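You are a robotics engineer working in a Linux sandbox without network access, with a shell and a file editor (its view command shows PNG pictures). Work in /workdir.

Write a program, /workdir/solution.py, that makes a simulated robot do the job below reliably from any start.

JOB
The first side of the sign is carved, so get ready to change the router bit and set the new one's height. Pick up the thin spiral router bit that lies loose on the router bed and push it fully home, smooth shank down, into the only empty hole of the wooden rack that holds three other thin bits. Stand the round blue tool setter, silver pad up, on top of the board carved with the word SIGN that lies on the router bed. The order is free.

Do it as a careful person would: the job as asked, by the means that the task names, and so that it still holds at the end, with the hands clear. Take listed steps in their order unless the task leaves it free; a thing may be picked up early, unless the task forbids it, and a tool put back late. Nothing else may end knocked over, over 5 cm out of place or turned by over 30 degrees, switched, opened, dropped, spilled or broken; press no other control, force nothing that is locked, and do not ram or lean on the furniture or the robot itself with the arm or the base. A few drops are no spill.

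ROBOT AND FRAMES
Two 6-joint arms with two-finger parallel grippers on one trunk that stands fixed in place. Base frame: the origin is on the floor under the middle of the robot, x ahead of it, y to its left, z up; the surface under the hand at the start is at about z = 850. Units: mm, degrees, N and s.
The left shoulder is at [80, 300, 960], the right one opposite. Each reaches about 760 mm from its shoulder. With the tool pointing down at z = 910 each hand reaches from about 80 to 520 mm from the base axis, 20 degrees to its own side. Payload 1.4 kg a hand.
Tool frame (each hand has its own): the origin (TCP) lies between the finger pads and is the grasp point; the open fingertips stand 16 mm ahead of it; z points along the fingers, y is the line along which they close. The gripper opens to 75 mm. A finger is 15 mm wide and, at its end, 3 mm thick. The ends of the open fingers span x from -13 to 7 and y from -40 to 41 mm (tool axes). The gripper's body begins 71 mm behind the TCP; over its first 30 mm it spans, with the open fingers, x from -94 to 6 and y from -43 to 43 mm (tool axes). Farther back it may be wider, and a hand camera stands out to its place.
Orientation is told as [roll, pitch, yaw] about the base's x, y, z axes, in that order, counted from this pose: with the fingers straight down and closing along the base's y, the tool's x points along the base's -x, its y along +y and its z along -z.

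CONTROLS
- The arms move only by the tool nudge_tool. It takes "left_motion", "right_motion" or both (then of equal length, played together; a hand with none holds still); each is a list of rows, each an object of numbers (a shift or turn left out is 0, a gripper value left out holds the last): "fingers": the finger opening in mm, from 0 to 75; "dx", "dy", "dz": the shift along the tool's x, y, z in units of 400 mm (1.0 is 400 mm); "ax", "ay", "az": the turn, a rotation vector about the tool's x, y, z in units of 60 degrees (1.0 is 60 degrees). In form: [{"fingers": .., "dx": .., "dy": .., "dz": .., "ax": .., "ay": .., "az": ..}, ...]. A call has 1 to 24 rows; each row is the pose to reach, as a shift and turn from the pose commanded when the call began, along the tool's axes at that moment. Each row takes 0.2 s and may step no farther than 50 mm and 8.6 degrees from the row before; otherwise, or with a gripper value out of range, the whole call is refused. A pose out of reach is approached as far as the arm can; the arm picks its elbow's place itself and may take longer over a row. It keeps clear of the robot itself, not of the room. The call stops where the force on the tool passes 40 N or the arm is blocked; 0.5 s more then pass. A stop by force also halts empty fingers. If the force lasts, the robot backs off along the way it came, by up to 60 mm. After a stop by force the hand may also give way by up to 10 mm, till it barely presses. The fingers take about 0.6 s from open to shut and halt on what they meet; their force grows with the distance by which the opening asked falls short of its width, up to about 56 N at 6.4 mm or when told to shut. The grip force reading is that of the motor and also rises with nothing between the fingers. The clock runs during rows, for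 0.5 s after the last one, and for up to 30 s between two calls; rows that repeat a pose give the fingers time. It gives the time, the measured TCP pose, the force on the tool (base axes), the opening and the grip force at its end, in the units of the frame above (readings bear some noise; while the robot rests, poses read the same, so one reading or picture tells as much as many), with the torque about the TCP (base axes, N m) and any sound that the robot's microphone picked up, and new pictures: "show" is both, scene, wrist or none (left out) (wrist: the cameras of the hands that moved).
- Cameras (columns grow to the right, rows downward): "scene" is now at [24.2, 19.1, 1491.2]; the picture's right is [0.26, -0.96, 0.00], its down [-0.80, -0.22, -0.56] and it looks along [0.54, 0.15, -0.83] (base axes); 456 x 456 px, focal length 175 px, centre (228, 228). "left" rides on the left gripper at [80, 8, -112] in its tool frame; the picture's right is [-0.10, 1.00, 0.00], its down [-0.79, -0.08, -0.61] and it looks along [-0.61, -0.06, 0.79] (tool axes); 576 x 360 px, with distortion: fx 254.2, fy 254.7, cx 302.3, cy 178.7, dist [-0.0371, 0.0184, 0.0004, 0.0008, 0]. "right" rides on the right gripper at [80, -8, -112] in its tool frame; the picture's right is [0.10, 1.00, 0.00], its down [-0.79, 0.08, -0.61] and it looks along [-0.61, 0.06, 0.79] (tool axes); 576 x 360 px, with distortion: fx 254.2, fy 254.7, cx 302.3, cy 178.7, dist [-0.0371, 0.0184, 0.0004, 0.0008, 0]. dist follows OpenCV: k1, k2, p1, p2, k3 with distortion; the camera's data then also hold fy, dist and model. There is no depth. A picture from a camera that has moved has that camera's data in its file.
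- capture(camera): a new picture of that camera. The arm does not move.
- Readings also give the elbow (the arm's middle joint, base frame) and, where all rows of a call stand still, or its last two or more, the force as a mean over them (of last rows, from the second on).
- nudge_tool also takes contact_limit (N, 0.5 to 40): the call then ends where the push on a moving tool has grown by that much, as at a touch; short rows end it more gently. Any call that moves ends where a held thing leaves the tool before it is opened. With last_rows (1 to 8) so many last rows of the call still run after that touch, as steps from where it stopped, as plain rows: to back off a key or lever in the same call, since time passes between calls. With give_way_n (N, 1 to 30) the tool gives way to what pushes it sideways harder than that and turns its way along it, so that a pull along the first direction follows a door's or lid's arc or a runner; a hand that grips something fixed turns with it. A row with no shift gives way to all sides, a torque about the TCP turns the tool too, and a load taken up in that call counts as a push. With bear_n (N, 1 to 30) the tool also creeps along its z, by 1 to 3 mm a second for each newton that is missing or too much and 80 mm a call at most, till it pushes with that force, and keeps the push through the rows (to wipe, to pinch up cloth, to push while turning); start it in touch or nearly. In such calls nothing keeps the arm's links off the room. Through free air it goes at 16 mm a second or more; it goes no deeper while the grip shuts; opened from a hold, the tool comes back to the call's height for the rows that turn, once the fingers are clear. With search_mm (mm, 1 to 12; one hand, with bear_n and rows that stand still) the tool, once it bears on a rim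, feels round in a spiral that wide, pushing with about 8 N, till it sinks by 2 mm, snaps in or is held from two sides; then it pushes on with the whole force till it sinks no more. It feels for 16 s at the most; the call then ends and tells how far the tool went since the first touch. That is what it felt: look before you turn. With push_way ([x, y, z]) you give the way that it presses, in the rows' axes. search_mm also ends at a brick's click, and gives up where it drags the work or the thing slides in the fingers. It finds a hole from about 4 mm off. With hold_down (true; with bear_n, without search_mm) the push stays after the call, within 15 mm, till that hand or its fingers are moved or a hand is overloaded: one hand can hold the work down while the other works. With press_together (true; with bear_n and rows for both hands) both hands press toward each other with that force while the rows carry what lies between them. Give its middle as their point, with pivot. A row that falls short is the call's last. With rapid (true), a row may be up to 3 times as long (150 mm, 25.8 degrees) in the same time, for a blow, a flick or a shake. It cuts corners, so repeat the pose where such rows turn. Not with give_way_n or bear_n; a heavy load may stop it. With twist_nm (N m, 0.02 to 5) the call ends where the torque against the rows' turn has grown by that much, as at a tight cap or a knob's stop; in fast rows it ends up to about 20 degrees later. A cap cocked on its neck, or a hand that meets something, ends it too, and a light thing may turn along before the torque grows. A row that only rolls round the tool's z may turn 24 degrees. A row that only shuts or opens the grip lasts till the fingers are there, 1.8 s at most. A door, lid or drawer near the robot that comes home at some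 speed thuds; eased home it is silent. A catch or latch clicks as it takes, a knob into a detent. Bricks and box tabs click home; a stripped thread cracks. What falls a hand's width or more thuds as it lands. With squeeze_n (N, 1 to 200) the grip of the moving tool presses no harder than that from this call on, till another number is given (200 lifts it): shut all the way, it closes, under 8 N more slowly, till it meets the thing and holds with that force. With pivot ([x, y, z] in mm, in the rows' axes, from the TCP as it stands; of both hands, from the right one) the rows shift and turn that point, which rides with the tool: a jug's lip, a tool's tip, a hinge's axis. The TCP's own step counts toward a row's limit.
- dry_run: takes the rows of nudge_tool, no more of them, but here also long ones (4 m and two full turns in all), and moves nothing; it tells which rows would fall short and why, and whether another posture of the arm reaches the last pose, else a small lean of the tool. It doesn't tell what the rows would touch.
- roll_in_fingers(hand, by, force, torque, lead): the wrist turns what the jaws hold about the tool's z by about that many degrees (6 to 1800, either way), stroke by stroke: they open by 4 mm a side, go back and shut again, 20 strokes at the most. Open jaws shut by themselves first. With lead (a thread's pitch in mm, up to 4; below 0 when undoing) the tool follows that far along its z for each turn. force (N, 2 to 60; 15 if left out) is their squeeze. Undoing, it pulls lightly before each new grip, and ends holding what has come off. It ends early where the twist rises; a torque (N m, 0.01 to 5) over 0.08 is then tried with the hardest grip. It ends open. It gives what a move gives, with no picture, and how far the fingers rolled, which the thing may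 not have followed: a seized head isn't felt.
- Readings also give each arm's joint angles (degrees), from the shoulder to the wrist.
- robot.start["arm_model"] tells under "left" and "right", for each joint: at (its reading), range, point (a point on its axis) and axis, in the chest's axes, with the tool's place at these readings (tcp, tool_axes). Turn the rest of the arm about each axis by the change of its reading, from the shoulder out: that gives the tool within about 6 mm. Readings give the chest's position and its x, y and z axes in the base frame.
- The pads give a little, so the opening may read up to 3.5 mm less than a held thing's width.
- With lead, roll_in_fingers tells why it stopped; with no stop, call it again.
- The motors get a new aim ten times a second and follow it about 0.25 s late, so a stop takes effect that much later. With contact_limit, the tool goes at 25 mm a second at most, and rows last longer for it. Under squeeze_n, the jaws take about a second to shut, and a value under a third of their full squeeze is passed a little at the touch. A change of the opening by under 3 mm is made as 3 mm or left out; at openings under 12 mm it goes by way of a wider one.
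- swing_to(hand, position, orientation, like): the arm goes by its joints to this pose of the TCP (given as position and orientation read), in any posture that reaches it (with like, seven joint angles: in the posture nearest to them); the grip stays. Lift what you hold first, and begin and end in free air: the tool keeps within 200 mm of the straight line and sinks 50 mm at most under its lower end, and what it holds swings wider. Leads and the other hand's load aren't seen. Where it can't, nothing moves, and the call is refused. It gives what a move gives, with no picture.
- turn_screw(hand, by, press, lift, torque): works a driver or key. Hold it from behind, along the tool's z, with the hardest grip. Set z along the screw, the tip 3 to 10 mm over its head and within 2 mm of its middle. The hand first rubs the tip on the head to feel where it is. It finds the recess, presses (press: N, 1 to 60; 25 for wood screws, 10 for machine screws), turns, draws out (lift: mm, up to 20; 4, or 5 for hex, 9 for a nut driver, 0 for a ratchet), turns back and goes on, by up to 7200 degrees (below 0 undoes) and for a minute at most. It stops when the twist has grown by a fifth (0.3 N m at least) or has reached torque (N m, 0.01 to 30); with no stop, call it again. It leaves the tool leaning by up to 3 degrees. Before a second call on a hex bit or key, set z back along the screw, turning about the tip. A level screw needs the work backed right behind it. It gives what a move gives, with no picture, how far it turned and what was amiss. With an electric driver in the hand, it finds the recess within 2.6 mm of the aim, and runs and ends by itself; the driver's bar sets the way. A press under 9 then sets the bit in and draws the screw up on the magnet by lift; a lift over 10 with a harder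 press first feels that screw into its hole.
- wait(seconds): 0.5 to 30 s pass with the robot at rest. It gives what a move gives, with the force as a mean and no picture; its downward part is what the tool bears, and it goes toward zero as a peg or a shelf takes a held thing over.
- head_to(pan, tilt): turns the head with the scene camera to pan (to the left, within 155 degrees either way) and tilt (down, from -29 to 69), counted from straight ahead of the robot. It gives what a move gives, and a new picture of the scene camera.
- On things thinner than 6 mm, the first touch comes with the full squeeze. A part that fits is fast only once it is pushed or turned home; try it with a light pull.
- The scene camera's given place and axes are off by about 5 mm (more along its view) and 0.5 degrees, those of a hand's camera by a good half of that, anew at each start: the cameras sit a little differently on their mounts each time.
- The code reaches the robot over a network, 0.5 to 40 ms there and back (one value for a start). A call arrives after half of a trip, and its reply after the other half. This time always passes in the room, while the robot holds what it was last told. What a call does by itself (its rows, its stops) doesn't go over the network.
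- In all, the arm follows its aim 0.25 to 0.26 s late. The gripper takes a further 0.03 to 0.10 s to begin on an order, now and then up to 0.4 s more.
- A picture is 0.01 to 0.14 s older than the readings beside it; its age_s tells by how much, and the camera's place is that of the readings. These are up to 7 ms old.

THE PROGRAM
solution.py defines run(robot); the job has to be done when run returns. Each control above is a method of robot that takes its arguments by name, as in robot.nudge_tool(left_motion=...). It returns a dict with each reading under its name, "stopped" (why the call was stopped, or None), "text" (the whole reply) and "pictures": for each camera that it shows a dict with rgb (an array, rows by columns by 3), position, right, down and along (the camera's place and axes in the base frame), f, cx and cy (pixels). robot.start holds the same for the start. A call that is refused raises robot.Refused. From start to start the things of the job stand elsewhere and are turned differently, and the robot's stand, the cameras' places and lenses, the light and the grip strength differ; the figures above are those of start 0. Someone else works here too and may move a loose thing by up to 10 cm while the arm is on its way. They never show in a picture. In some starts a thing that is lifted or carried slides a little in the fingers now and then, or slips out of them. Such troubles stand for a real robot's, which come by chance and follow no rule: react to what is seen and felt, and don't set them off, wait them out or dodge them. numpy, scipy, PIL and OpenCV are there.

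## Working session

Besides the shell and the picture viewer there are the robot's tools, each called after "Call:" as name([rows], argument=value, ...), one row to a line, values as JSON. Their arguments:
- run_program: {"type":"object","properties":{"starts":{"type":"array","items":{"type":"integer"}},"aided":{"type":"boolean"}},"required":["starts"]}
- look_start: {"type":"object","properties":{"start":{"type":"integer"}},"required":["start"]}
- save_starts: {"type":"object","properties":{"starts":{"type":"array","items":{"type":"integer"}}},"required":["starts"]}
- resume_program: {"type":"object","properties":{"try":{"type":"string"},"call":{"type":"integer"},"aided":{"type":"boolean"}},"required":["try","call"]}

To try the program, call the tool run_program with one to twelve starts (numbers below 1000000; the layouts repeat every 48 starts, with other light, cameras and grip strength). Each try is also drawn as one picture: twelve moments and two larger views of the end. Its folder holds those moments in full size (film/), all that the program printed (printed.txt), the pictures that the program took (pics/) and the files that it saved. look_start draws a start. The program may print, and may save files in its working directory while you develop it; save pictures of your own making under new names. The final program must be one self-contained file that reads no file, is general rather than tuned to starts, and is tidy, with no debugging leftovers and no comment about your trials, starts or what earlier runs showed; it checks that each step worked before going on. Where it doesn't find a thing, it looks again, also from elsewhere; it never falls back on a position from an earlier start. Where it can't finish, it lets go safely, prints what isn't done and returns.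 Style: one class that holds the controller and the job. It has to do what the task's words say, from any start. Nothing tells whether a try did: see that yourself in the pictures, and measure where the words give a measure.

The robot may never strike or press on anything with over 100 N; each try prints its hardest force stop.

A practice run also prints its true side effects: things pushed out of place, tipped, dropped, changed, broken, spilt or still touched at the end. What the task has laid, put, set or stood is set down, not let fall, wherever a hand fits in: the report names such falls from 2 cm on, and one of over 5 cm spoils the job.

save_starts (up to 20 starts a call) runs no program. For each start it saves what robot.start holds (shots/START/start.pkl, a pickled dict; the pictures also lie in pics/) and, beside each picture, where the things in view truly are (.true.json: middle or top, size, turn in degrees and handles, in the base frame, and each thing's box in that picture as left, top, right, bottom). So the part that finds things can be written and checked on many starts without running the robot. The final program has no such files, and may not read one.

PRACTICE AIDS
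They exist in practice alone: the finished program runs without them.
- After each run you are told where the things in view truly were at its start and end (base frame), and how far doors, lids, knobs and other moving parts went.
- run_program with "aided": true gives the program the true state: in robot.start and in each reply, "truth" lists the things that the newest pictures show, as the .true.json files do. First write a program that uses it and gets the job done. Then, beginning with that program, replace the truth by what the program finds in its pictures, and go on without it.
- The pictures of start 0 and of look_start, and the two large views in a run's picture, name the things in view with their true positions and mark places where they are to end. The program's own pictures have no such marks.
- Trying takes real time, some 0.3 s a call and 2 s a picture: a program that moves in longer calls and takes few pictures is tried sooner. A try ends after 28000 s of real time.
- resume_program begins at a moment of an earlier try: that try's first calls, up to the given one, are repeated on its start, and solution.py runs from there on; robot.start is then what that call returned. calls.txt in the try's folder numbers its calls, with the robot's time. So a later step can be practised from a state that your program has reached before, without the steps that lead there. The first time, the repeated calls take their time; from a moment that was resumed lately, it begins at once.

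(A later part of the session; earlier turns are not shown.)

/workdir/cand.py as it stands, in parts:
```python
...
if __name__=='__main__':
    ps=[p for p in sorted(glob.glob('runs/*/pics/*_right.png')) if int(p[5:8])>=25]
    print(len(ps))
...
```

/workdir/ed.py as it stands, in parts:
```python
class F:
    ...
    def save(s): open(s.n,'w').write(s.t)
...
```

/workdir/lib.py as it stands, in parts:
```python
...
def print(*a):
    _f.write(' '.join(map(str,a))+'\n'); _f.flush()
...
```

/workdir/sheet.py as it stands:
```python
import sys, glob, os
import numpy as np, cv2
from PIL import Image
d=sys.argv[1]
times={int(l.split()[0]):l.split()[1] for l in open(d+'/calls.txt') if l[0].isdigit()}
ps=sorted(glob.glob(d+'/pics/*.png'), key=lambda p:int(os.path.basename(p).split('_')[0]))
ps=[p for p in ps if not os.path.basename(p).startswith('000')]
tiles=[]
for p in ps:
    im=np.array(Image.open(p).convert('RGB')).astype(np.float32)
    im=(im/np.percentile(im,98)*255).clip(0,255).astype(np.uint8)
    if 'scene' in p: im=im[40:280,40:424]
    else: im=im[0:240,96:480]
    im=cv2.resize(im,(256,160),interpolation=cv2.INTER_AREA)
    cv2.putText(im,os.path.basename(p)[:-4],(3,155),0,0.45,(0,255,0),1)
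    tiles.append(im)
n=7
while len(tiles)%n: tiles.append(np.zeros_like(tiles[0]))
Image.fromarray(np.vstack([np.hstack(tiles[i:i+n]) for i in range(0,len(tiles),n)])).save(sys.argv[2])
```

Call:
run_program(starts=[1014,1015,1016,1017,1018,1019,1020,1021,1022,1023,1024,1025])

```text
start 1014: the program ran to its end; ended at 1105 s after 1075 calls; force stops 0; side effects: none; picture: runs/054_start1014/film.png
truly, at the start (base frame, mm): front bit rack hole top [480.0, -278.0, 854.0], turned 180.0 degrees; tool setter middle [528.0, 107.0, 858.0], turned -98.0 degrees; carved sign middle [463.0, 277.0, 856.0], turned 170.0 degrees; engraving router bit middle [480.0, -306.0, 873.0], turned 180.0 degrees; bit rack middle [480.0, -320.0, 860.0], turned 180.0 degrees; ball-nose router bit middle [480.0, -334.0, 873.0], turned 180.0 degrees; tool setter pad middle [528.0, 107.0, 868.0], slid to -0.0 (shut 0.0, open 3.0); forward jog key middle [620.0, -453.0, 903.0], slid to -0.0 (shut 0.0, open 3.0); left jog key middle [645.0, -426.0, 903.0], slid to -0.0 (shut 0.0, open 3.0); locating pin middle [610.0, -125.0, 876.0], turned -90.0 degrees; collet spanner middle [673.0, -348.0, 852.0], turned 0.0 degrees; hold-down clamp middle [661.0, 171.0, 860.0], turned 91.0 degrees; down jog key middle [616.0, -508.0, 903.0], slid to -0.0 (shut 0.0, open 3.0); locating pin middle [640.0, -125.0, 876.0], turned -90.0 degrees; right jog key middle [645.0, -480.0, 903.0], slid to -0.0 (shut 0.0, open 3.0); back jog key middle [670.0, -453.0, 903.0], slid to -0.0 (shut 0.0, open 3.0)
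truly, at the end (base frame, mm): spiral router bit middle [533.0, -124.0, 851.0], turned -153.0 degrees; front bit rack hole top [480.0, -278.0, 854.0], turned 180.0 degrees; tool setter middle [464.0, 289.0, 870.0], turned -76.0 degrees; carved sign middle [463.0, 277.0, 856.0], turned 170.0 degrees; tool setter pad middle [464.0, 289.0, 880.0], slid to -0.0 (shut 0.0, open 3.0); locating pin middle [610.0, -125.0, 876.0], turned -90.0 degrees; locating pin middle [640.0, -125.0, 876.0], turned -90.0 degrees; pin block middle [655.0, -125.0, 860.0], turned -90.0 degrees; locating pin middle [670.0, -125.0, 876.0], turned -90.0 degrees; engraving router bit middle [480.0, -306.0, 873.0], turned 180.0 degrees; bit rack middle [480.0, -320.0, 860.0], turned 180.0 degrees; locating pin middle [700.0, -125.0, 876.0], turned -90.0 degrees; ball-nose router bit middle [480.0, -334.0, 873.0], turned 180.0 degrees; fine router bit middle [480.0, -362.0, 873.0], turned 180.0 degrees; marker pen middle [744.0, -228.0, 859.0], turned -84.0 degrees; wing nut middle [659.0, 171.0, 876.0], turned -90.0 degrees
truly, parts that move: tool setter pad slides from 0 (shut) to 3 (open) mm: -0 at the start, -0 to -0 on the way, -0 at the end; forward jog key slides from 0 (shut) to 3 (open) mm: -0 at the start, -0 to -0 on the way, -0 at the end; left jog key slides from 0 (shut) to 3 (open) mm: -0 at the start, -0 to -0 on the way, -0 at the end; down jog key slides from 0 (shut) to 3 (open) mm: -0 at the start, -0 to -0 on the way, -0 at the end; right jog key slides from 0 (shut) to 3 (open) mm: -0 at the start, -0 to -0 on the way, -0 at the end; back jog key slides from 0 (shut) to 3 (open) mm: -0 at the start, -0 to -0 on the way, -0 at the end; home key slides from 0 (shut) to 3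 (open) mm: -0 at the start, -0 to -0 on the way, -0 at the end; up jog key slides from 0 (shut) to 3 (open) mm: -0 at the start, -0 to -0 on the way, -0 at the end
Not done: the spiral bit is not home in the rack (the fingers didn't get astride the bit).

start 1015: the program ran to its end; ended at 286 s after 262 calls; force stops 0; side effects: none; picture: runs/054_start1015/film.png
truly, at the start (base frame, mm): spiral router bit middle [419.0, -130.0, 852.0], turned 90.0 degrees; front bit rack hole top [430.0, -228.0, 854.0], turned 180.0 degrees; tool setter middle [363.0, 170.0, 858.0], turned -18.0 degrees; carved sign middle [372.0, 495.0, 856.0], turned 91.0 degrees; ball-nose router bit middle [430.0, -284.0, 873.0], turned 180.0 degrees; fine router bit middle [430.0, -312.0, 873.0], turned 180.0 degrees; bit rack middle [430.0, -270.0, 860.0], turned 180.0 degrees; engraving router bit middle [430.0, -256.0, 873.0], turned 180.0 degrees; tool setter pad middle [363.0, 170.0, 868.0], slid to -0.0 (shut 0.0, open 3.0); hold-down clamp middle [611.0, 221.0, 860.0], turned 91.0 degrees; collet spanner middle [623.0, -298.0, 852.0], turned 0.0 degrees; down jog key middle [566.0, -458.0, 903.0], slid to -0.0 (shut 0.0, open 3.0); locating pin middle [560.0, -75.0, 876.0], turned -90.0 degrees; up jog key middle [622.0, -458.0, 903.0], slid to -0.0 (shut 0.0, open 3.0); program dial middle [585.0, -515.0, 909.0], turned to 180.0 degrees (shut 0.0, open 180.0); locating pin middle [590.0, -75.0, 876.0], turned -90.0 degrees
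truly, at the end (base frame, mm): spiral router bit middle [431.0, -230.0, 873.0], turned -170.0 degrees; front bit rack hole top [431.0, -230.0, 854.0], turned 180.0 degrees; tool setter middle [385.0, 503.0, 870.0], turned 52.0 degrees; carved sign middle [372.0, 495.0, 856.0], turned 91.0 degrees; engraving router bit middle [431.0, -258.0, 873.0], turned 180.0 degrees; ball-nose router bit middle [431.0, -286.0, 873.0], turned 180.0 degrees; fine router bit middle [431.0, -314.0, 873.0], turned 180.0 degrees; bit rack middle [431.0, -272.0, 860.0], turned 180.0 degrees; tool setter pad middle [385.0, 503.0, 880.0], slid to -0.0 (shut 0.0, open 3.0); down jog key middle [566.0, -458.0, 903.0], slid to -0.0 (shut 0.0, open 3.0); collet spanner middle [623.0, -298.0, 852.0], turned 0.0 degrees; locating pin middle [560.0, -75.0, 876.0], turned -90.0 degrees; pin block middle [605.0, -75.0, 860.0], turned -90.0 degrees; program dial middle [585.0, -515.0, 909.0], turned to 180.0 degrees (shut 0.0, open 180.0); marker pen middle [694.0, -178.0, 859.0], turned -84.0 degrees; pause key middle [658.0, -522.0, 903.0], slid to -0.0 (shut 0.0, open 3.0)
truly, parts that move: tool setter pad slides from 0 (shut) to 3 (open) mm: -0 at the start, -0 to -0 on the way, -0 at the end; down jog key slides from 0 (shut) to 3 (open) mm: -0 at the start, -0 to -0 on the way, -0 at the end; up jog key slides from 0 (shut) to 3 (open) mm: -0 at the start, -0 to -0 on the way, -0 at the end; program dial turns from 0 (shut) to 180 (open) degrees: 180 at the start, 180 to 180 on the way, 180 at the end; power switch turns from 0 (shut) to 90 (open) degrees: 0 at the start, 0 to 0 on the way, 0 at the end; forward jog key slides from 0 (shut) to 3 (open) mm: -0 at the start, -0 to -0 on the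 way, -0 at the end; right jog key slides from 0 (shut) to 3 (open) mm: -0 at the start, -0 to -0 on the way, -0 at the end; left jog key slides from 0 (shut) to 3 (open) mm: -0 at the start, -0 to -0 on the way, -0 at the end

start 1016: the program ran to its end; ended at 292 s after 269 calls; force stops 0; side effects: none; picture: runs/054_start1016/film.png
truly, at the start (base frame, mm): spiral router bit middle [519.0, -130.0, 852.0], turned 90.0 degrees; front bit rack hole top [530.0, -228.0, 854.0], turned 180.0 degrees; tool setter middle [443.0, 172.0, 858.0], turned -143.0 degrees; carved sign middle [556.0, 372.0, 856.0], turned -10.0 degrees; ball-nose router bit middle [530.0, -284.0, 873.0], turned 180.0 degrees; bit rack middle [530.0, -270.0, 860.0], turned 180.0 degrees; tool setter pad middle [443.0, 172.0, 868.0], slid to -0.0 (shut 0.0, open 3.0); engraving router bit middle [530.0, -256.0, 873.0], turned 180.0 degrees; hold-down clamp middle [711.0, 221.0, 860.0], turned 91.0 degrees; collet spanner middle [723.0, -298.0, 852.0], turned 0.0 degrees; locating pin middle [660.0, -75.0, 876.0], turned -90.0 degrees; locating pin middle [690.0, -75.0, 876.0], turned -90.0 degrees; pin block middle [705.0, -75.0, 860.0], turned -90.0 degrees; locating pin middle [720.0, -75.0, 876.0], turned -90.0 degrees; marker pen middle [794.0, -178.0, 859.0], turned -84.0 degrees; locating pin middle [750.0, -75.0, 876.0], turned -90.0 degrees
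truly, at the end (base frame, mm): spiral router bit middle [531.0, -230.0, 873.0], turned -173.0 degrees; front bit rack hole top [531.0, -230.0, 854.0], turned 180.0 degrees; tool setter middle [557.0, 360.0, 870.0], turned -118.0 degrees; carved sign middle [556.0, 372.0, 856.0], turned -10.0 degrees; engraving router bit middle [531.0, -258.0, 873.0], turned 180.0 degrees; ball-nose router bit middle [531.0, -286.0, 873.0], turned 180.0 degrees; fine router bit middle [531.0, -314.0, 873.0], turned 180.0 degrees; bit rack middle [531.0, -272.0, 860.0], turned 180.0 degrees; tool setter pad middle [557.0, 360.0, 880.0], slid to -0.0 (shut 0.0, open 3.0); forward jog key middle [670.0, -403.0, 903.0], slid to -0.0 (shut 0.0, open 3.0); down jog key middle [666.0, -458.0, 903.0], slid to -0.0 (shut 0.0, open 3.0); right jog key middle [695.0, -430.0, 903.0], slid to -0.0 (shut 0.0, open 3.0); collet spanner middle [723.0, -298.0, 852.0], turned 0.0 degrees; locating pin middle [660.0, -75.0, 876.0], turned -90.0 degrees; locating pin middle [690.0, -75.0, 876.0], turned -90.0 degrees; up jog key middle [722.0, -458.0, 903.0], slid to -0.0 (shut 0.0, open 3.0)
truly, parts that move: tool setter pad slides from 0 (shut) to 3 (open) mm: -0 at the start, -0 to -0 on the way, -0 at the end; home key slides from 0 (shut) to 3 (open) mm: -0 at the start, -0 to -0 on the way, -0 at the end; program dial turns from 0 (shut) to 180 (open) degrees: 180 at the start, 180 to 180 on the way, 180 at the end; forward jog key slides from 0 (shut) to 3 (open) mm: -0 at the start, -0 to -0 on the way, -0 at the end; right jog key slides from 0 (shut) to 3 (open) mm: -0 at the start, -0 to -0 on the way, -0 at the end; down jog key slides from 0 (shut) to 3 (open) mm: -0 at the start, -0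 to -0 on the way, -0 at the end; up jog key slides from 0 (shut) to 3 (open) mm: -0 at the start, -0 to -0 on the way, -0 at the end; left jog key slides from 0 (shut) to 3 (open) mm: -0 at the start, -0 to -0 on the way, -0 at the end

start 1017: the program ran to its end; ended at 316 s after 291 calls; force stops 0; side effects: none; picture: runs/054_start1017/film.png
truly, at the start (base frame, mm): spiral router bit middle [469.0, -180.0, 852.0], turned 90.0 degrees; front bit rack hole top [480.0, -278.0, 854.0], turned 180.0 degrees; tool setter middle [392.0, 103.0, 858.0], turned 10.0 degrees; carved sign middle [486.0, 447.0, 856.0], turned 140.0 degrees; engraving router bit middle [480.0, -306.0, 873.0], turned 180.0 degrees; bit rack middle [480.0, -320.0, 860.0], turned 180.0 degrees; ball-nose router bit middle [480.0, -334.0, 873.0], turned 180.0 degrees; tool setter pad middle [392.0, 103.0, 868.0], slid to -0.0 (shut 0.0, open 3.0); forward jog key middle [620.0, -453.0, 903.0], slid to -0.0 (shut 0.0, open 3.0); locating pin middle [610.0, -125.0, 876.0], turned -90.0 degrees; left jog key middle [645.0, -426.0, 903.0], slid to -0.0 (shut 0.0, open 3.0); collet spanner middle [673.0, -348.0, 852.0], turned 0.0 degrees; hold-down clamp middle [661.0, 171.0, 860.0], turned 91.0 degrees; down jog key middle [616.0, -508.0, 903.0], slid to -0.0 (shut 0.0, open 3.0); right jog key middle [645.0, -480.0, 903.0], slid to -0.0 (shut 0.0, open 3.0); pin block middle [655.0, -125.0, 860.0], turned -90.0 degrees
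truly, at the end (base frame, mm): spiral router bit middle [482.0, -279.0, 873.0], turned -132.0 degrees; front bit rack hole top [482.0, -279.0, 854.0], turned 179.0 degrees; tool setter middle [490.0, 452.0, 870.0], turned 63.0 degrees; carved sign middle [486.0, 447.0, 856.0], turned 140.0 degrees; ball-nose router bit middle [481.0, -335.0, 873.0], turned 179.0 degrees; engraving router bit middle [482.0, -307.0, 873.0], turned 179.0 degrees; tool setter pad middle [490.0, 452.0, 880.0], slid to -0.0 (shut 0.0, open 3.0); fine router bit middle [481.0, -363.0, 873.0], turned 179.0 degrees; bit rack middle [481.0, -321.0, 860.0], turned 179.0 degrees; left jog key middle [645.0, -426.0, 903.0], slid to -0.0 (shut 0.0, open 3.0); down jog key middle [616.0, -508.0, 903.0], slid to -0.0 (shut 0.0, open 3.0); collet spanner middle [673.0, -348.0, 852.0], turned 0.0 degrees; locating pin middle [610.0, -125.0, 876.0], turned -90.0 degrees; locating pin middle [640.0, -125.0, 876.0], turned -90.0 degrees; program dial middle [635.0, -565.0, 909.0], turned to 180.0 degrees (shut 0.0, open 180.0); pin block middle [655.0, -125.0, 860.0], turned -90.0 degrees
truly, parts that move: tool setter pad slides from 0 (shut) to 3 (open) mm: -0 at the start, -0 to -0 on the way, -0 at the end; forward jog key slides from 0 (shut) to 3 (open) mm: -0 at the start, -0 to -0 on the way, -0 at the end; left jog key slides from 0 (shut) to 3 (open) mm: -0 at the start, -0 to -0 on the way, -0 at the end; down jog key slides from 0 (shut) to 3 (open) mm: -0 at the start, -0 to -0 on the way, -0 at the end; right jog key slides from 0 (shut) to 3 (open) mm: -0 at the start, -0 to -0 on the way, -0 at the end; back jog key slides from 0 (shut) to 3 (open) mm: -0 at the start, -0 to -0 on the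 way, -0 at the end; home key slides from 0 (shut) to 3 (open) mm: -0 at the start, -0 to -0 on the way, -0 at the end; up jog key slides from 0 (shut) to 3 (open) mm: -0 at the start, -0 to -0 on the way, -0 at the end

start 1018: the program ran to its end; ended at 355 s after 326 calls; force stops 0; side effects: none; picture: runs/054_start1018/film.png
truly, at the start (base frame, mm): spiral router bit middle [469.0, -180.0, 852.0], turned 90.0 degrees; front bit rack hole top [480.0, -278.0, 854.0], turned 180.0 degrees; tool setter middle [347.0, 77.0, 858.0], turned 142.0 degrees; carved sign middle [452.0, 405.0, 856.0], turned -118.0 degrees; engraving router bit middle [480.0, -306.0, 873.0], turned 180.0 degrees; bit rack middle [480.0, -320.0, 860.0], turned 180.0 degrees; ball-nose router bit middle [480.0, -334.0, 873.0], turned 180.0 degrees; tool setter pad middle [347.0, 77.0, 868.0], slid to -0.0 (shut 0.0, open 3.0); forward jog key middle [620.0, -453.0, 903.0], slid to -0.0 (shut 0.0, open 3.0); left jog key middle [645.0, -426.0, 903.0], slid to -0.0 (shut 0.0, open 3.0); locating pin middle [610.0, -125.0, 876.0], turned -90.0 degrees; collet spanner middle [673.0, -348.0, 852.0], turned 0.0 degrees; hold-down clamp middle [661.0, 171.0, 860.0], turned 91.0 degrees; down jog key middle [616.0, -508.0, 903.0], slid to -0.0 (shut 0.0, open 3.0); locating pin middle [640.0, -125.0, 876.0], turned -90.0 degrees; right jog key middle [645.0, -480.0, 903.0], slid to -0.0 (shut 0.0, open 3.0)
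truly, at the end (base frame, mm): spiral router bit middle [482.0, -279.0, 873.0], turned -132.0 degrees; front bit rack hole top [482.0, -279.0, 854.0], turned 179.0 degrees; tool setter middle [444.0, 407.0, 870.0], turned -160.0 degrees; carved sign middle [452.0, 405.0, 856.0], turned -118.0 degrees; engraving router bit middle [482.0, -307.0, 873.0], turned 179.0 degrees; tool setter pad middle [444.0, 407.0, 880.0], slid to -0.0 (shut 0.0, open 3.0); ball-nose router bit middle [481.0, -335.0, 873.0], turned 179.0 degrees; fine router bit middle [481.0, -363.0, 873.0], turned 179.0 degrees; bit rack middle [481.0, -321.0, 860.0], turned 179.0 degrees; down jog key middle [616.0, -508.0, 903.0], slid to -0.0 (shut 0.0, open 3.0); collet spanner middle [673.0, -348.0, 852.0], turned 0.0 degrees; locating pin middle [610.0, -125.0, 876.0], turned -90.0 degrees; pin block middle [655.0, -125.0, 860.0], turned -90.0 degrees; program dial middle [635.0, -565.0, 909.0], turned to 180.0 degrees (shut 0.0, open 180.0); marker pen middle [744.0, -228.0, 859.0], turned -84.0 degrees; wing nut middle [659.0, 171.0, 876.0], turned -90.0 degrees
truly, parts that move: tool setter pad slides from 0 (shut) to 3 (open) mm: -0 at the start, -0 to -0 on the way, -0 at the end; forward jog key slides from 0 (shut) to 3 (open) mm: -0 at the start, -0 to -0 on the way, -0 at the end; left jog key slides from 0 (shut) to 3 (open) mm: -0 at the start, -0 to -0 on the way, -0 at the end; down jog key slides from 0 (shut) to 3 (open) mm: -0 at the start, -0 to -0 on the way, -0 at the end; right jog key slides from 0 (shut) to 3 (open) mm: -0 at the start, -0 to -0 on the way, -0 at the end; back jog key slides from 0 (shut) to 3 (open) mm: -0 at the start, -0 to -0 on the way, -0 at the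 end; home key slides from 0 (shut) to 3 (open) mm: -0 at the start, -0 to -0 on the way, -0 at the end; program dial turns from 0 (shut) to 180 (open) degrees: 180 at the start, 180 to 180 on the way, 180 at the end

start 1019: the program ran to its end; ended at 415 s after 377 calls; force stops 0; side effects: none; picture: runs/054_start1019/film.png
truly, at the start (base frame, mm): spiral router bit middle [469.0, -180.0, 852.0], turned 90.0 degrees; front bit rack hole top [480.0, -278.0, 854.0], turned 180.0 degrees; tool setter middle [565.0, 108.0, 858.0], turned -66.0 degrees; carved sign middle [431.0, 295.0, 856.0], turned 28.0 degrees; engraving router bit middle [480.0, -306.0, 873.0], turned 180.0 degrees; bit rack middle [480.0, -320.0, 860.0], turned 180.0 degrees; ball-nose router bit middle [480.0, -334.0, 873.0], turned 180.0 degrees; tool setter pad middle [565.0, 108.0, 868.0], slid to -0.0 (shut 0.0, open 3.0); forward jog key middle [620.0, -453.0, 903.0], slid to -0.0 (shut 0.0, open 3.0); left jog key middle [645.0, -426.0, 903.0], slid to -0.0 (shut 0.0, open 3.0); locating pin middle [610.0, -125.0, 876.0], turned -90.0 degrees; collet spanner middle [673.0, -348.0, 852.0], turned 0.0 degrees; hold-down clamp middle [661.0, 171.0, 860.0], turned 91.0 degrees; down jog key middle [616.0, -508.0, 903.0], slid to -0.0 (shut 0.0, open 3.0); locating pin middle [640.0, -125.0, 876.0], turned -90.0 degrees; right jog key middle [645.0, -480.0, 903.0], slid to -0.0 (shut 0.0, open 3.0)
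truly, at the end (base frame, mm): spiral router bit middle [478.0, -279.0, 873.0], turned -178.0 degrees; front bit rack hole top [478.0, -279.0, 854.0], turned -179.0 degrees; tool setter middle [434.0, 279.0, 870.0], turned -46.0 degrees; carved sign middle [431.0, 295.0, 856.0], turned 28.0 degrees; engraving router bit middle [478.0, -307.0, 873.0], turned -179.0 degrees; ball-nose router bit middle [479.0, -335.0, 873.0], turned -179.0 degrees; tool setter pad middle [434.0, 279.0, 880.0], slid to -0.0 (shut 0.0, open 3.0); fine router bit middle [480.0, -363.0, 873.0], turned -179.0 degrees; bit rack middle [479.0, -321.0, 860.0], turned -179.0 degrees; down jog key middle [616.0, -508.0, 903.0], slid to -0.0 (shut 0.0, open 3.0); collet spanner middle [673.0, -348.0, 852.0], turned 0.0 degrees; locating pin middle [610.0, -125.0, 876.0], turned -90.0 degrees; locating pin middle [640.0, -125.0, 876.0], turned -90.0 degrees; pin block middle [655.0, -125.0, 860.0], turned -90.0 degrees; locating pin middle [670.0, -125.0, 876.0], turned -90.0 degrees; program dial middle [635.0, -565.0, 909.0], turned to 180.0 degrees (shut 0.0, open 180.0)
truly, parts that move: tool setter pad slides from 0 (shut) to 3 (open) mm: -0 at the start, -0 to -0 on the way, -0 at the end; forward jog key slides from 0 (shut) to 3 (open) mm: -0 at the start, -0 to -0 on the way, -0 at the end; left jog key slides from 0 (shut) to 3 (open) mm: -0 at the start, -0 to -0 on the way, -0 at the end; down jog key slides from 0 (shut) to 3 (open) mm: -0 at the start, -0 to -0 on the way, -0 at the end; right jog key slides from 0 (shut) to 3 (open) mm: -0 at the start, -0 to -0 on the way, -0 at the end; back jog key slides from 0 (shut) to 3 (open) mm: -0 at the start, -0 to -0 on the way,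 -0 at the end; home key slides from 0 (shut) to 3 (open) mm: -0 at the start, -0 to -0 on the way, -0 at the end; program dial turns from 0 (shut) to 180 (open) degrees: 180 at the start, 180 to 180 on the way, 180 at the end

start 1020: the program ran to its end; ended at 290 s after 251 calls; force stops 0; side effects: none; picture: runs/054_start1020/film.png
truly, at the start (base frame, mm): spiral router bit middle [469.0, -180.0, 852.0], turned 90.0 degrees; front bit rack hole top [480.0, -278.0, 854.0], turned 180.0 degrees; tool setter middle [511.0, 64.0, 858.0], turned 144.0 degrees; carved sign middle [559.0, 324.0, 856.0], turned -91.0 degrees; engraving router bit middle [480.0, -306.0, 873.0], turned 180.0 degrees; bit rack middle [480.0, -320.0, 860.0], turned 180.0 degrees; ball-nose router bit middle [480.0, -334.0, 873.0], turned 180.0 degrees; tool setter pad middle [511.0, 64.0, 868.0], slid to -0.0 (shut 0.0, open 3.0); forward jog key middle [620.0, -453.0, 903.0], slid to -0.0 (shut 0.0, open 3.0); left jog key middle [645.0, -426.0, 903.0], slid to -0.0 (shut 0.0, open 3.0); locating pin middle [610.0, -125.0, 876.0], turned -90.0 degrees; collet spanner middle [673.0, -348.0, 852.0], turned 0.0 degrees; hold-down clamp middle [661.0, 171.0, 860.0], turned 91.0 degrees; down jog key middle [616.0, -508.0, 903.0], slid to -0.0 (shut 0.0, open 3.0); locating pin middle [640.0, -125.0, 876.0], turned -90.0 degrees; right jog key middle [645.0, -480.0, 903.0], slid to -0.0 (shut 0.0, open 3.0)
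truly, at the end (base frame, mm): spiral router bit middle [481.0, -279.0, 873.0], turned -135.0 degrees; front bit rack hole top [481.0, -279.0, 854.0], turned 180.0 degrees; tool setter middle [554.0, 326.0, 870.0], turned -175.0 degrees; carved sign middle [559.0, 324.0, 856.0], turned -91.0 degrees; engraving router bit middle [481.0, -307.0, 873.0], turned 180.0 degrees; ball-nose router bit middle [481.0, -335.0, 873.0], turned 180.0 degrees; tool setter pad middle [554.0, 326.0, 880.0], slid to -0.0 (shut 0.0, open 3.0); fine router bit middle [480.0, -363.0, 873.0], turned 180.0 degrees; bit rack middle [481.0, -321.0, 860.0], turned 180.0 degrees; wing nut middle [659.0, 171.0, 876.0], turned -90.0 degrees; down jog key middle [616.0, -508.0, 903.0], slid to -0.0 (shut 0.0, open 3.0); collet spanner middle [673.0, -348.0, 852.0], turned 0.0 degrees; hold-down clamp middle [661.0, 171.0, 860.0], turned 91.0 degrees; locating pin middle [610.0, -125.0, 876.0], turned -90.0 degrees; locating pin middle [640.0, -125.0, 876.0], turned -90.0 degrees; pin block middle [655.0, -125.0, 860.0], turned -90.0 degrees
truly, parts that move: tool setter pad slides from 0 (shut) to 3 (open) mm: -0 at the start, -0 to -0 on the way, -0 at the end; forward jog key slides from 0 (shut) to 3 (open) mm: -0 at the start, -0 to -0 on the way, -0 at the end; left jog key slides from 0 (shut) to 3 (open) mm: -0 at the start, -0 to -0 on the way, -0 at the end; down jog key slides from 0 (shut) to 3 (open) mm: -0 at the start, -0 to -0 on the way, -0 at the end; right jog key slides from 0 (shut) to 3 (open) mm: -0 at the start, -0 to -0 on the way, -0 at the end; back jog key slides from 0 (shut) to 3 (open) mm: -0 at the start, -0 to -0 on the way, -0 at the end; home key slides from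 0 (shut) to 3 (open) mm: -0 at the start, -0 to -0 on the way, -0 at the end; program dial turns from 0 (shut) to 180 (open) degrees: 180 at the start, 180 to 180 on the way, 180 at the end

start 1021: the program ran to its end; ended at 319 s after 290 calls; force stops 0; side effects: none; picture: runs/054_start1021/film.png
truly, at the start (base frame, mm): spiral router bit middle [519.0, -130.0, 852.0], turned 90.0 degrees; front bit rack hole top [530.0, -228.0, 854.0], turned 180.0 degrees; tool setter middle [438.0, 196.0, 858.0], turned -52.0 degrees; carved sign middle [585.0, 446.0, 856.0], turned -164.0 degrees; tool setter pad middle [438.0, 196.0, 868.0], slid to -0.0 (shut 0.0, open 3.0); ball-nose router bit middle [530.0, -284.0, 873.0], turned 180.0 degrees; bit rack middle [530.0, -270.0, 860.0], turned 180.0 degrees; engraving router bit middle [530.0, -256.0, 873.0], turned 180.0 degrees; hold-down clamp middle [711.0, 221.0, 860.0], turned 91.0 degrees; collet spanner middle [723.0, -298.0, 852.0], turned 0.0 degrees; locating pin middle [660.0, -75.0, 876.0], turned -90.0 degrees; locating pin middle [690.0, -75.0, 876.0], turned -90.0 degrees; pin block middle [705.0, -75.0, 860.0], turned -90.0 degrees; locating pin middle [720.0, -75.0, 876.0], turned -90.0 degrees; marker pen middle [794.0, -178.0, 859.0], turned -84.0 degrees; start key middle [790.0, -522.0, 903.0], slid to -0.0 (shut 0.0, open 3.0)
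truly, at the end (base frame, mm): spiral router bit middle [529.0, -232.0, 873.0], turned -173.0 degrees; front bit rack hole top [529.0, -232.0, 854.0], turned -179.0 degrees; tool setter middle [591.0, 447.0, 870.0], turned -28.0 degrees; carved sign middle [585.0, 446.0, 856.0], turned -164.0 degrees; engraving router bit middle [529.0, -260.0, 873.0], turned -179.0 degrees; ball-nose router bit middle [530.0, -288.0, 873.0], turned -179.0 degrees; bit rack middle [529.0, -274.0, 860.0], turned -179.0 degrees; fine router bit middle [530.0, -316.0, 873.0], turned -179.0 degrees; tool setter pad middle [591.0, 447.0, 880.0], slid to -0.0 (shut 0.0, open 3.0); collet spanner middle [723.0, -298.0, 852.0], turned 0.0 degrees; down jog key middle [666.0, -458.0, 903.0], slid to -0.0 (shut 0.0, open 3.0); wing nut middle [709.0, 221.0, 876.0], turned -90.0 degrees; pin block middle [705.0, -75.0, 860.0], turned -90.0 degrees; hold-down clamp middle [711.0, 221.0, 860.0], turned 91.0 degrees; up jog key middle [722.0, -458.0, 903.0], slid to -0.0 (shut 0.0, open 3.0); clamp bolt middle [709.0, 221.0, 863.0], turned -90.0 degrees
truly, parts that move: tool setter pad slides from 0 (shut) to 3 (open) mm: -0 at the start, -0 to -0 on the way, -0 at the end; start key slides from 0 (shut) to 3 (open) mm: -0 at the start, -0 to -0 on the way, -0 at the end; home key slides from 0 (shut) to 3 (open) mm: -0 at the start, -0 to -0 on the way, -0 at the end; program dial turns from 0 (shut) to 180 (open) degrees: 180 at the start, 180 to 180 on the way, 180 at the end; pause key slides from 0 (shut) to 3 (open) mm: -0 at the start, -0 to -0 on the way, -0 at the end; right jog key slides from 0 (shut) to 3 (open) mm: -0 at the start, -0 to -0 on the way, -0 at the end; down jog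 key slides from 0 (shut) to 3 (open) mm: -0 at the start, -0 to -0 on the way, -0 at the end; up jog key slides from 0 (shut) to 3 (open) mm: -0 at the start, -0 to -0 on the way, -0 at the end

start 1022: the program ran to its end; ended at 285 s after 259 calls; force stops 0; side effects: none; picture: runs/054_start1022/film.png
truly, at the start (base frame, mm): spiral router bit middle [469.0, -130.0, 852.0], turned 90.0 degrees; front bit rack hole top [480.0, -228.0, 854.0], turned 180.0 degrees; tool setter middle [525.0, 154.0, 858.0], turned -118.0 degrees; carved sign middle [539.0, 395.0, 856.0], turned -177.0 degrees; ball-nose router bit middle [480.0, -284.0, 873.0], turned 180.0 degrees; fine router bit middle [480.0, -312.0, 873.0], turned 180.0 degrees; bit rack middle [480.0, -270.0, 860.0], turned 180.0 degrees; engraving router bit middle [480.0, -256.0, 873.0], turned 180.0 degrees; tool setter pad middle [525.0, 154.0, 868.0], slid to -0.0 (shut 0.0, open 3.0); down jog key middle [616.0, -458.0, 903.0], slid to -0.0 (shut 0.0, open 3.0); hold-down clamp middle [661.0, 221.0, 860.0], turned 91.0 degrees; collet spanner middle [673.0, -298.0, 852.0], turned 0.0 degrees; locating pin middle [610.0, -75.0, 876.0], turned -90.0 degrees; locating pin middle [640.0, -75.0, 876.0], turned -90.0 degrees; pin block middle [655.0, -75.0, 860.0], turned -90.0 degrees; locating pin middle [670.0, -75.0, 876.0], turned -90.0 degrees
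truly, at the end (base frame, mm): spiral router bit middle [482.0, -229.0, 873.0], turned 100.0 degrees; front bit rack hole top [482.0, -229.0, 854.0], turned 179.0 degrees; tool setter middle [540.0, 399.0, 870.0], turned -68.0 degrees; carved sign middle [539.0, 395.0, 856.0], turned -177.0 degrees; engraving router bit middle [482.0, -257.0, 873.0], turned 179.0 degrees; ball-nose router bit middle [481.0, -285.0, 873.0], turned 179.0 degrees; bit rack middle [481.0, -271.0, 860.0], turned 179.0 degrees; fine router bit middle [481.0, -313.0, 873.0], turned 179.0 degrees; tool setter pad middle [540.0, 399.0, 880.0], slid to -0.0 (shut 0.0, open 3.0); forward jog key middle [620.0, -403.0, 903.0], slid to -0.0 (shut 0.0, open 3.0); collet spanner middle [673.0, -298.0, 852.0], turned 0.0 degrees; down jog key middle [616.0, -458.0, 903.0], slid to -0.0 (shut 0.0, open 3.0); right jog key middle [645.0, -430.0, 903.0], slid to -0.0 (shut 0.0, open 3.0); wing nut middle [659.0, 221.0, 876.0], turned -90.0 degrees; hold-down clamp middle [661.0, 221.0, 860.0], turned 91.0 degrees; clamp bolt middle [659.0, 221.0, 863.0], turned -90.0 degrees
truly, parts that move: tool setter pad slides from 0 (shut) to 3 (open) mm: -0 at the start, -0 to -0 on the way, -0 at the end; down jog key slides from 0 (shut) to 3 (open) mm: -0 at the start, -0 to -0 on the way, -0 at the end; home key slides from 0 (shut) to 3 (open) mm: -0 at the start, -0 to -0 on the way, -0 at the end; program dial turns from 0 (shut) to 180 (open) degrees: 180 at the start, 180 to 180 on the way, 180 at the end; up jog key slides from 0 (shut) to 3 (open) mm: -0 at the start, -0 to -0 on the way, -0 at the end; left jog key slides from 0 (shut) to 3 (open) mm: -0 at the start, -0 to -0 on the way, -0 at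 the end; forward jog key slides from 0 (shut) to 3 (open) mm: -0 at the start, -0 to -0 on the way, -0 at the end; back jog key slides from 0 (shut) to 3 (open) mm: -0 at the start, -0 to -0 on the way, -0 at the end

start 1023: the program ran to its end; ended at 541 s after 510 calls; force stops 0; side effects: none; picture: runs/054_start1023/film.png
truly, at the start (base frame, mm): spiral router bit middle [469.0, -180.0, 852.0], turned 90.0 degrees; front bit rack hole top [480.0, -278.0, 854.0], turned 180.0 degrees; tool setter middle [452.0, 199.0, 858.0], turned 61.0 degrees; carved sign middle [509.0, 394.0, 856.0], turned -53.0 degrees; engraving router bit middle [480.0, -306.0, 873.0], turned 180.0 degrees; bit rack middle [480.0, -320.0, 860.0], turned 180.0 degrees; ball-nose router bit middle [480.0, -334.0, 873.0], turned 180.0 degrees; tool setter pad middle [452.0, 199.0, 868.0], slid to -0.0 (shut 0.0, open 3.0); forward jog key middle [620.0, -453.0, 903.0], slid to -0.0 (shut 0.0, open 3.0); locating pin middle [610.0, -125.0, 876.0], turned -90.0 degrees; left jog key middle [645.0, -426.0, 903.0], slid to -0.0 (shut 0.0, open 3.0); collet spanner middle [673.0, -348.0, 852.0], turned 0.0 degrees; hold-down clamp middle [661.0, 171.0, 860.0], turned 91.0 degrees; locating pin middle [640.0, -125.0, 876.0], turned -90.0 degrees; down jog key middle [616.0, -508.0, 903.0], slid to -0.0 (shut 0.0, open 3.0); right jog key middle [645.0, -480.0, 903.0], slid to -0.0 (shut 0.0, open 3.0)
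truly, at the end (base frame, mm): spiral router bit middle [501.0, -281.0, 873.0], turned -178.0 degrees; front bit rack hole top [501.0, -281.0, 854.0], turned 172.0 degrees; tool setter middle [504.0, 394.0, 870.0], turned 99.0 degrees; carved sign middle [509.0, 395.0, 856.0], turned -53.0 degrees; ball-nose router bit middle [493.0, -336.0, 873.0], turned 172.0 degrees; engraving router bit middle [497.0, -308.0, 873.0], turned 172.0 degrees; fine router bit middle [489.0, -364.0, 873.0], turned 172.0 degrees; bit rack middle [495.0, -322.0, 860.0], turned 172.0 degrees; tool setter pad middle [504.0, 394.0, 880.0], slid to -0.0 (shut 0.0, open 3.0); forward jog key middle [620.0, -453.0, 903.0], slid to -0.0 (shut 0.0, open 3.0); left jog key middle [645.0, -426.0, 903.0], slid to -0.0 (shut 0.0, open 3.0); right jog key middle [645.0, -480.0, 903.0], slid to -0.0 (shut 0.0, open 3.0); collet spanner middle [673.0, -348.0, 852.0], turned 0.0 degrees; down jog key middle [616.0, -508.0, 903.0], slid to -0.0 (shut 0.0, open 3.0); back jog key middle [670.0, -453.0, 903.0], slid to -0.0 (shut 0.0, open 3.0); locating pin middle [610.0, -125.0, 876.0], turned -90.0 degrees
truly, parts that move: tool setter pad slides from 0 (shut) to 3 (open) mm: -0 at the start, -0 to -0 on the way, -0 at the end; forward jog key slides from 0 (shut) to 3 (open) mm: -0 at the start, -0 to -0 on the way, -0 at the end; left jog key slides from 0 (shut) to 3 (open) mm: -0 at the start, -0 to -0 on the way, -0 at the end; down jog key slides from 0 (shut) to 3 (open) mm: -0 at the start, -0 to -0 on the way, -0 at the end; right jog key slides from 0 (shut) to 3 (open) mm: -0 at the start, -0 to -0 on the way, -0 at the end; back jog key slides from 0 (shut) to 3 (open) mm: -0 at the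 start, -0 to -0 on the way, -0 at the end; home key slides from 0 (shut) to 3 (open) mm: -0 at the start, -0 to -0 on the way, -0 at the end; program dial turns from 0 (shut) to 180 (open) degrees: 180 at the start, 180 to 180 on the way, 180 at the end

start 1024: the program ran to its end; ended at 420 s after 396 calls; force stops 0; side effects: none; picture: runs/054_start1024/film.png
truly, at the start (base frame, mm): spiral router bit middle [469.0, -180.0, 852.0], turned 90.0 degrees; front bit rack hole top [480.0, -278.0, 854.0], turned 180.0 degrees; tool setter middle [477.0, 30.0, 858.0], turned -151.0 degrees; carved sign middle [463.0, 295.0, 856.0], turned 176.0 degrees; engraving router bit middle [480.0, -306.0, 873.0], turned 180.0 degrees; bit rack middle [480.0, -320.0, 860.0], turned 180.0 degrees; ball-nose router bit middle [480.0, -334.0, 873.0], turned 180.0 degrees; forward jog key middle [620.0, -453.0, 903.0], slid to -0.0 (shut 0.0, open 3.0); left jog key middle [645.0, -426.0, 903.0], slid to -0.0 (shut 0.0, open 3.0); locating pin middle [610.0, -125.0, 876.0], turned -90.0 degrees; collet spanner middle [673.0, -348.0, 852.0], turned 0.0 degrees; tool setter pad middle [477.0, 30.0, 868.0], slid to -0.0 (shut 0.0, open 3.0); hold-down clamp middle [661.0, 171.0, 860.0], turned 91.0 degrees; down jog key middle [616.0, -508.0, 903.0], slid to -0.0 (shut 0.0, open 3.0); locating pin middle [640.0, -125.0, 876.0], turned -90.0 degrees; right jog key middle [645.0, -480.0, 903.0], slid to -0.0 (shut 0.0, open 3.0)
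truly, at the end (base frame, mm): spiral router bit middle [478.0, -279.0, 873.0], turned -175.0 degrees; front bit rack hole top [478.0, -279.0, 854.0], turned -179.0 degrees; tool setter middle [461.0, 304.0, 870.0], turned -117.0 degrees; carved sign middle [463.0, 295.0, 856.0], turned 176.0 degrees; engraving router bit middle [478.0, -307.0, 873.0], turned -179.0 degrees; ball-nose router bit middle [479.0, -335.0, 873.0], turned -179.0 degrees; tool setter pad middle [461.0, 304.0, 880.0], slid to -0.0 (shut 0.0, open 3.0); fine router bit middle [479.0, -363.0, 873.0], turned -179.0 degrees; bit rack middle [479.0, -321.0, 860.0], turned -179.0 degrees; forward jog key middle [620.0, -453.0, 903.0], slid to -0.0 (shut 0.0, open 3.0); left jog key middle [645.0, -426.0, 903.0], slid to -0.0 (shut 0.0, open 3.0); down jog key middle [616.0, -508.0, 903.0], slid to -0.0 (shut 0.0, open 3.0); right jog key middle [645.0, -480.0, 903.0], slid to -0.0 (shut 0.0, open 3.0); collet spanner middle [673.0, -348.0, 852.0], turned 0.0 degrees; back jog key middle [670.0, -453.0, 903.0], slid to -0.0 (shut 0.0, open 3.0); locating pin middle [610.0, -125.0, 876.0], turned -90.0 degrees
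truly, parts that move: forward jog key slides from 0 (shut) to 3 (open) mm: -0 at the start, -0 to -0 on the way, -0 at the end; left jog key slides from 0 (shut) to 3 (open) mm: -0 at the start, -0 to -0 on the way, -0 at the end; tool setter pad slides from 0 (shut) to 3 (open) mm: -0 at the start, -0 to -0 on the way, -0 at the end; down jog key slides from 0 (shut) to 3 (open) mm: -0 at the start, -0 to -0 on the way, -0 at the end; right jog key slides from 0 (shut) to 3 (open) mm: -0 at the start, -0 to -0 on the way, -0 at the end; back jog key slides from 0 (shut) to 3 (open) mm: -0 at the start, -0 to -0 on the way, -0 at the end; home key slides from 0 (shut) to 3 (open) mm: -0 at the start, -0 to -0 on the way, -0 at the end; program dial turns from 0 (shut) to 180 (open) degrees: 180 at the start, 180 to 180 on the way, 180 at the end

start 1025: the program ran to its end; ended at 433 s after 398 calls; force stops 0; side effects: none; picture: runs/054_start1025/film.png
truly, at the start (base frame, mm): front bit rack hole top [580.0, -278.0, 854.0], turned 180.0 degrees; tool setter middle [443.0, 200.0, 858.0], turned 171.0 degrees; carved sign middle [669.0, 344.0, 856.0], turned 84.0 degrees; tool setter pad middle [443.0, 200.0, 868.0], slid to -0.0 (shut 0.0, open 3.0); bit rack middle [580.0, -320.0, 860.0], turned 180.0 degrees; locating pin middle [710.0, -125.0, 876.0], turned -90.0 degrees; collet spanner middle [773.0, -348.0, 852.0], turned 0.0 degrees; hold-down clamp middle [761.0, 171.0, 860.0], turned 91.0 degrees; pin block middle [755.0, -125.0, 860.0], turned -90.0 degrees
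truly, at the end (base frame, mm): spiral router bit middle [578.0, -281.0, 873.0], turned -176.0 degrees; front bit rack hole top [578.0, -281.0, 854.0], turned -179.0 degrees; tool setter middle [688.0, 339.0, 870.0], turned -167.0 degrees; carved sign middle [669.0, 344.0, 856.0], turned 84.0 degrees; engraving router bit middle [578.0, -309.0, 873.0], turned -179.0 degrees; ball-nose router bit middle [579.0, -337.0, 873.0], turned -179.0 degrees; fine router bit middle [580.0, -365.0, 873.0], turned -179.0 degrees; bit rack middle [579.0, -323.0, 860.0], turned -179.0 degrees; tool setter pad middle [688.0, 339.0, 880.0], slid to -0.0 (shut 0.0, open 3.0); forward jog key middle [720.0, -453.0, 903.0], slid to -0.0 (shut 0.0, open 3.0); left jog key middle [745.0, -426.0, 903.0], slid to -0.0 (shut 0.0, open 3.0); down jog key middle [716.0, -508.0, 903.0], slid to -0.0 (shut 0.0, open 3.0); right jog key middle [745.0, -480.0, 903.0], slid to -0.0 (shut 0.0, open 3.0); wing nut middle [759.0, 171.0, 876.0], turned -90.0 degrees; back jog key middle [770.0, -453.0, 903.0], slid to -0.0 (shut 0.0, open 3.0); collet spanner middle [773.0, -348.0, 852.0], turned 0.0 degrees
truly, parts that move: tool setter pad slides from 0 (shut) to 3 (open) mm: -0 at the start, -0 to -0 on the way, -0 at the end; program dial turns from 0 (shut) to 180 (open) degrees: 180 at the start, 180 to 180 on the way, 180 at the end; power switch turns from 0 (shut) to 90 (open) degrees: 0 at the start, 0 to 0 on the way, 0 at the end; emergency stop button slides from 0 (shut) to 8 (open) mm: 0 at the start, 0 to 0 on the way, 0 at the end; down jog key slides from 0 (shut) to 3 (open) mm: -0 at the start, -0 to -0 on the way, -0 at the end; left jog key slides from 0 (shut) to 3 (open) mm: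 -0 at the start, -0 to -0 on the way, -0 at the end; back jog key slides from 0 (shut) to 3 (open) mm: -0 at the start, -0 to -0 on the way, -0 at the end; home key slides from 0 (shut) to 3 (open) mm: -0 at the start, -0 to -0 on the way, -0 at the end
```

```bash
cd /workdir; d=runs/054_start1014; echo "$(ls $d/pics/*.png | xargs -n1 basename | sort -n | grep -v '^000' | sed 's/_left.png/L/;s/_right.png/R/;s/_scene.png/S/' | tr '\n' ' ')"; for d in runs/054_*; do echo "$d: scenes $(ls $d/pics/*_scene.png | wc -l) left $(ls $d/pics/*_left.png | wc -l) right $(ls $d/pics/*_right.png | wc -l)"; done; python3 sheet.py runs/054_start1014 sheet_1014.png; python3 -c "
from PIL import Image
i=Image.open('/workdir/sheet_1014.png');print(i.size);i.crop((0,160,1792,1120)).save('/workdir/sheet_1014a.png')"
```

```text
010S 013L 018L 022L 039L 068L 073S 077R 083R 087R 092R 107R 113R 119R 123R 139R 163R 189R 213R 220R 226R 229R 233R 247R 270R 291R 313R 336R 357R 362R 368R 371R 375R 385R 408R 430R 452R 474R 494R 516R 524R 530R 534R 545R 565R 589R 607R 629R 649R 670R 678R 684R 688R 699R 722R 741R 764R 785R 806R 826R 834R 840R 844R 855R 876R 898R 918R 939R 958R 977R 983R 988R 992R 1003R 1023R 1045R 1066R 1088R 1110R 1129R 1133L 
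runs/054_start1014: scenes 3 left 7 right 74
runs/054_start1015: scenes 3 left 9 right 21
runs/054_start1016: scenes 3 left 9 right 20
runs/054_start1017: scenes 3 left 10 right 23
runs/054_start1018: scenes 3 left 8 right 25
runs/054_start1019: scenes 4 left 18 right 25
runs/054_start1020: scenes 4 left 11 right 20
runs/054_start1021: scenes 3 left 8 right 21
runs/054_start1022: scenes 3 left 10 right 20
runs/054_start1023: scenes 3 left 8 right 39
runs/054_start1024: scenes 3 left 8 right 33
runs/054_start1025: scenes 4 left 12 right 28
(1792, 1920)
```

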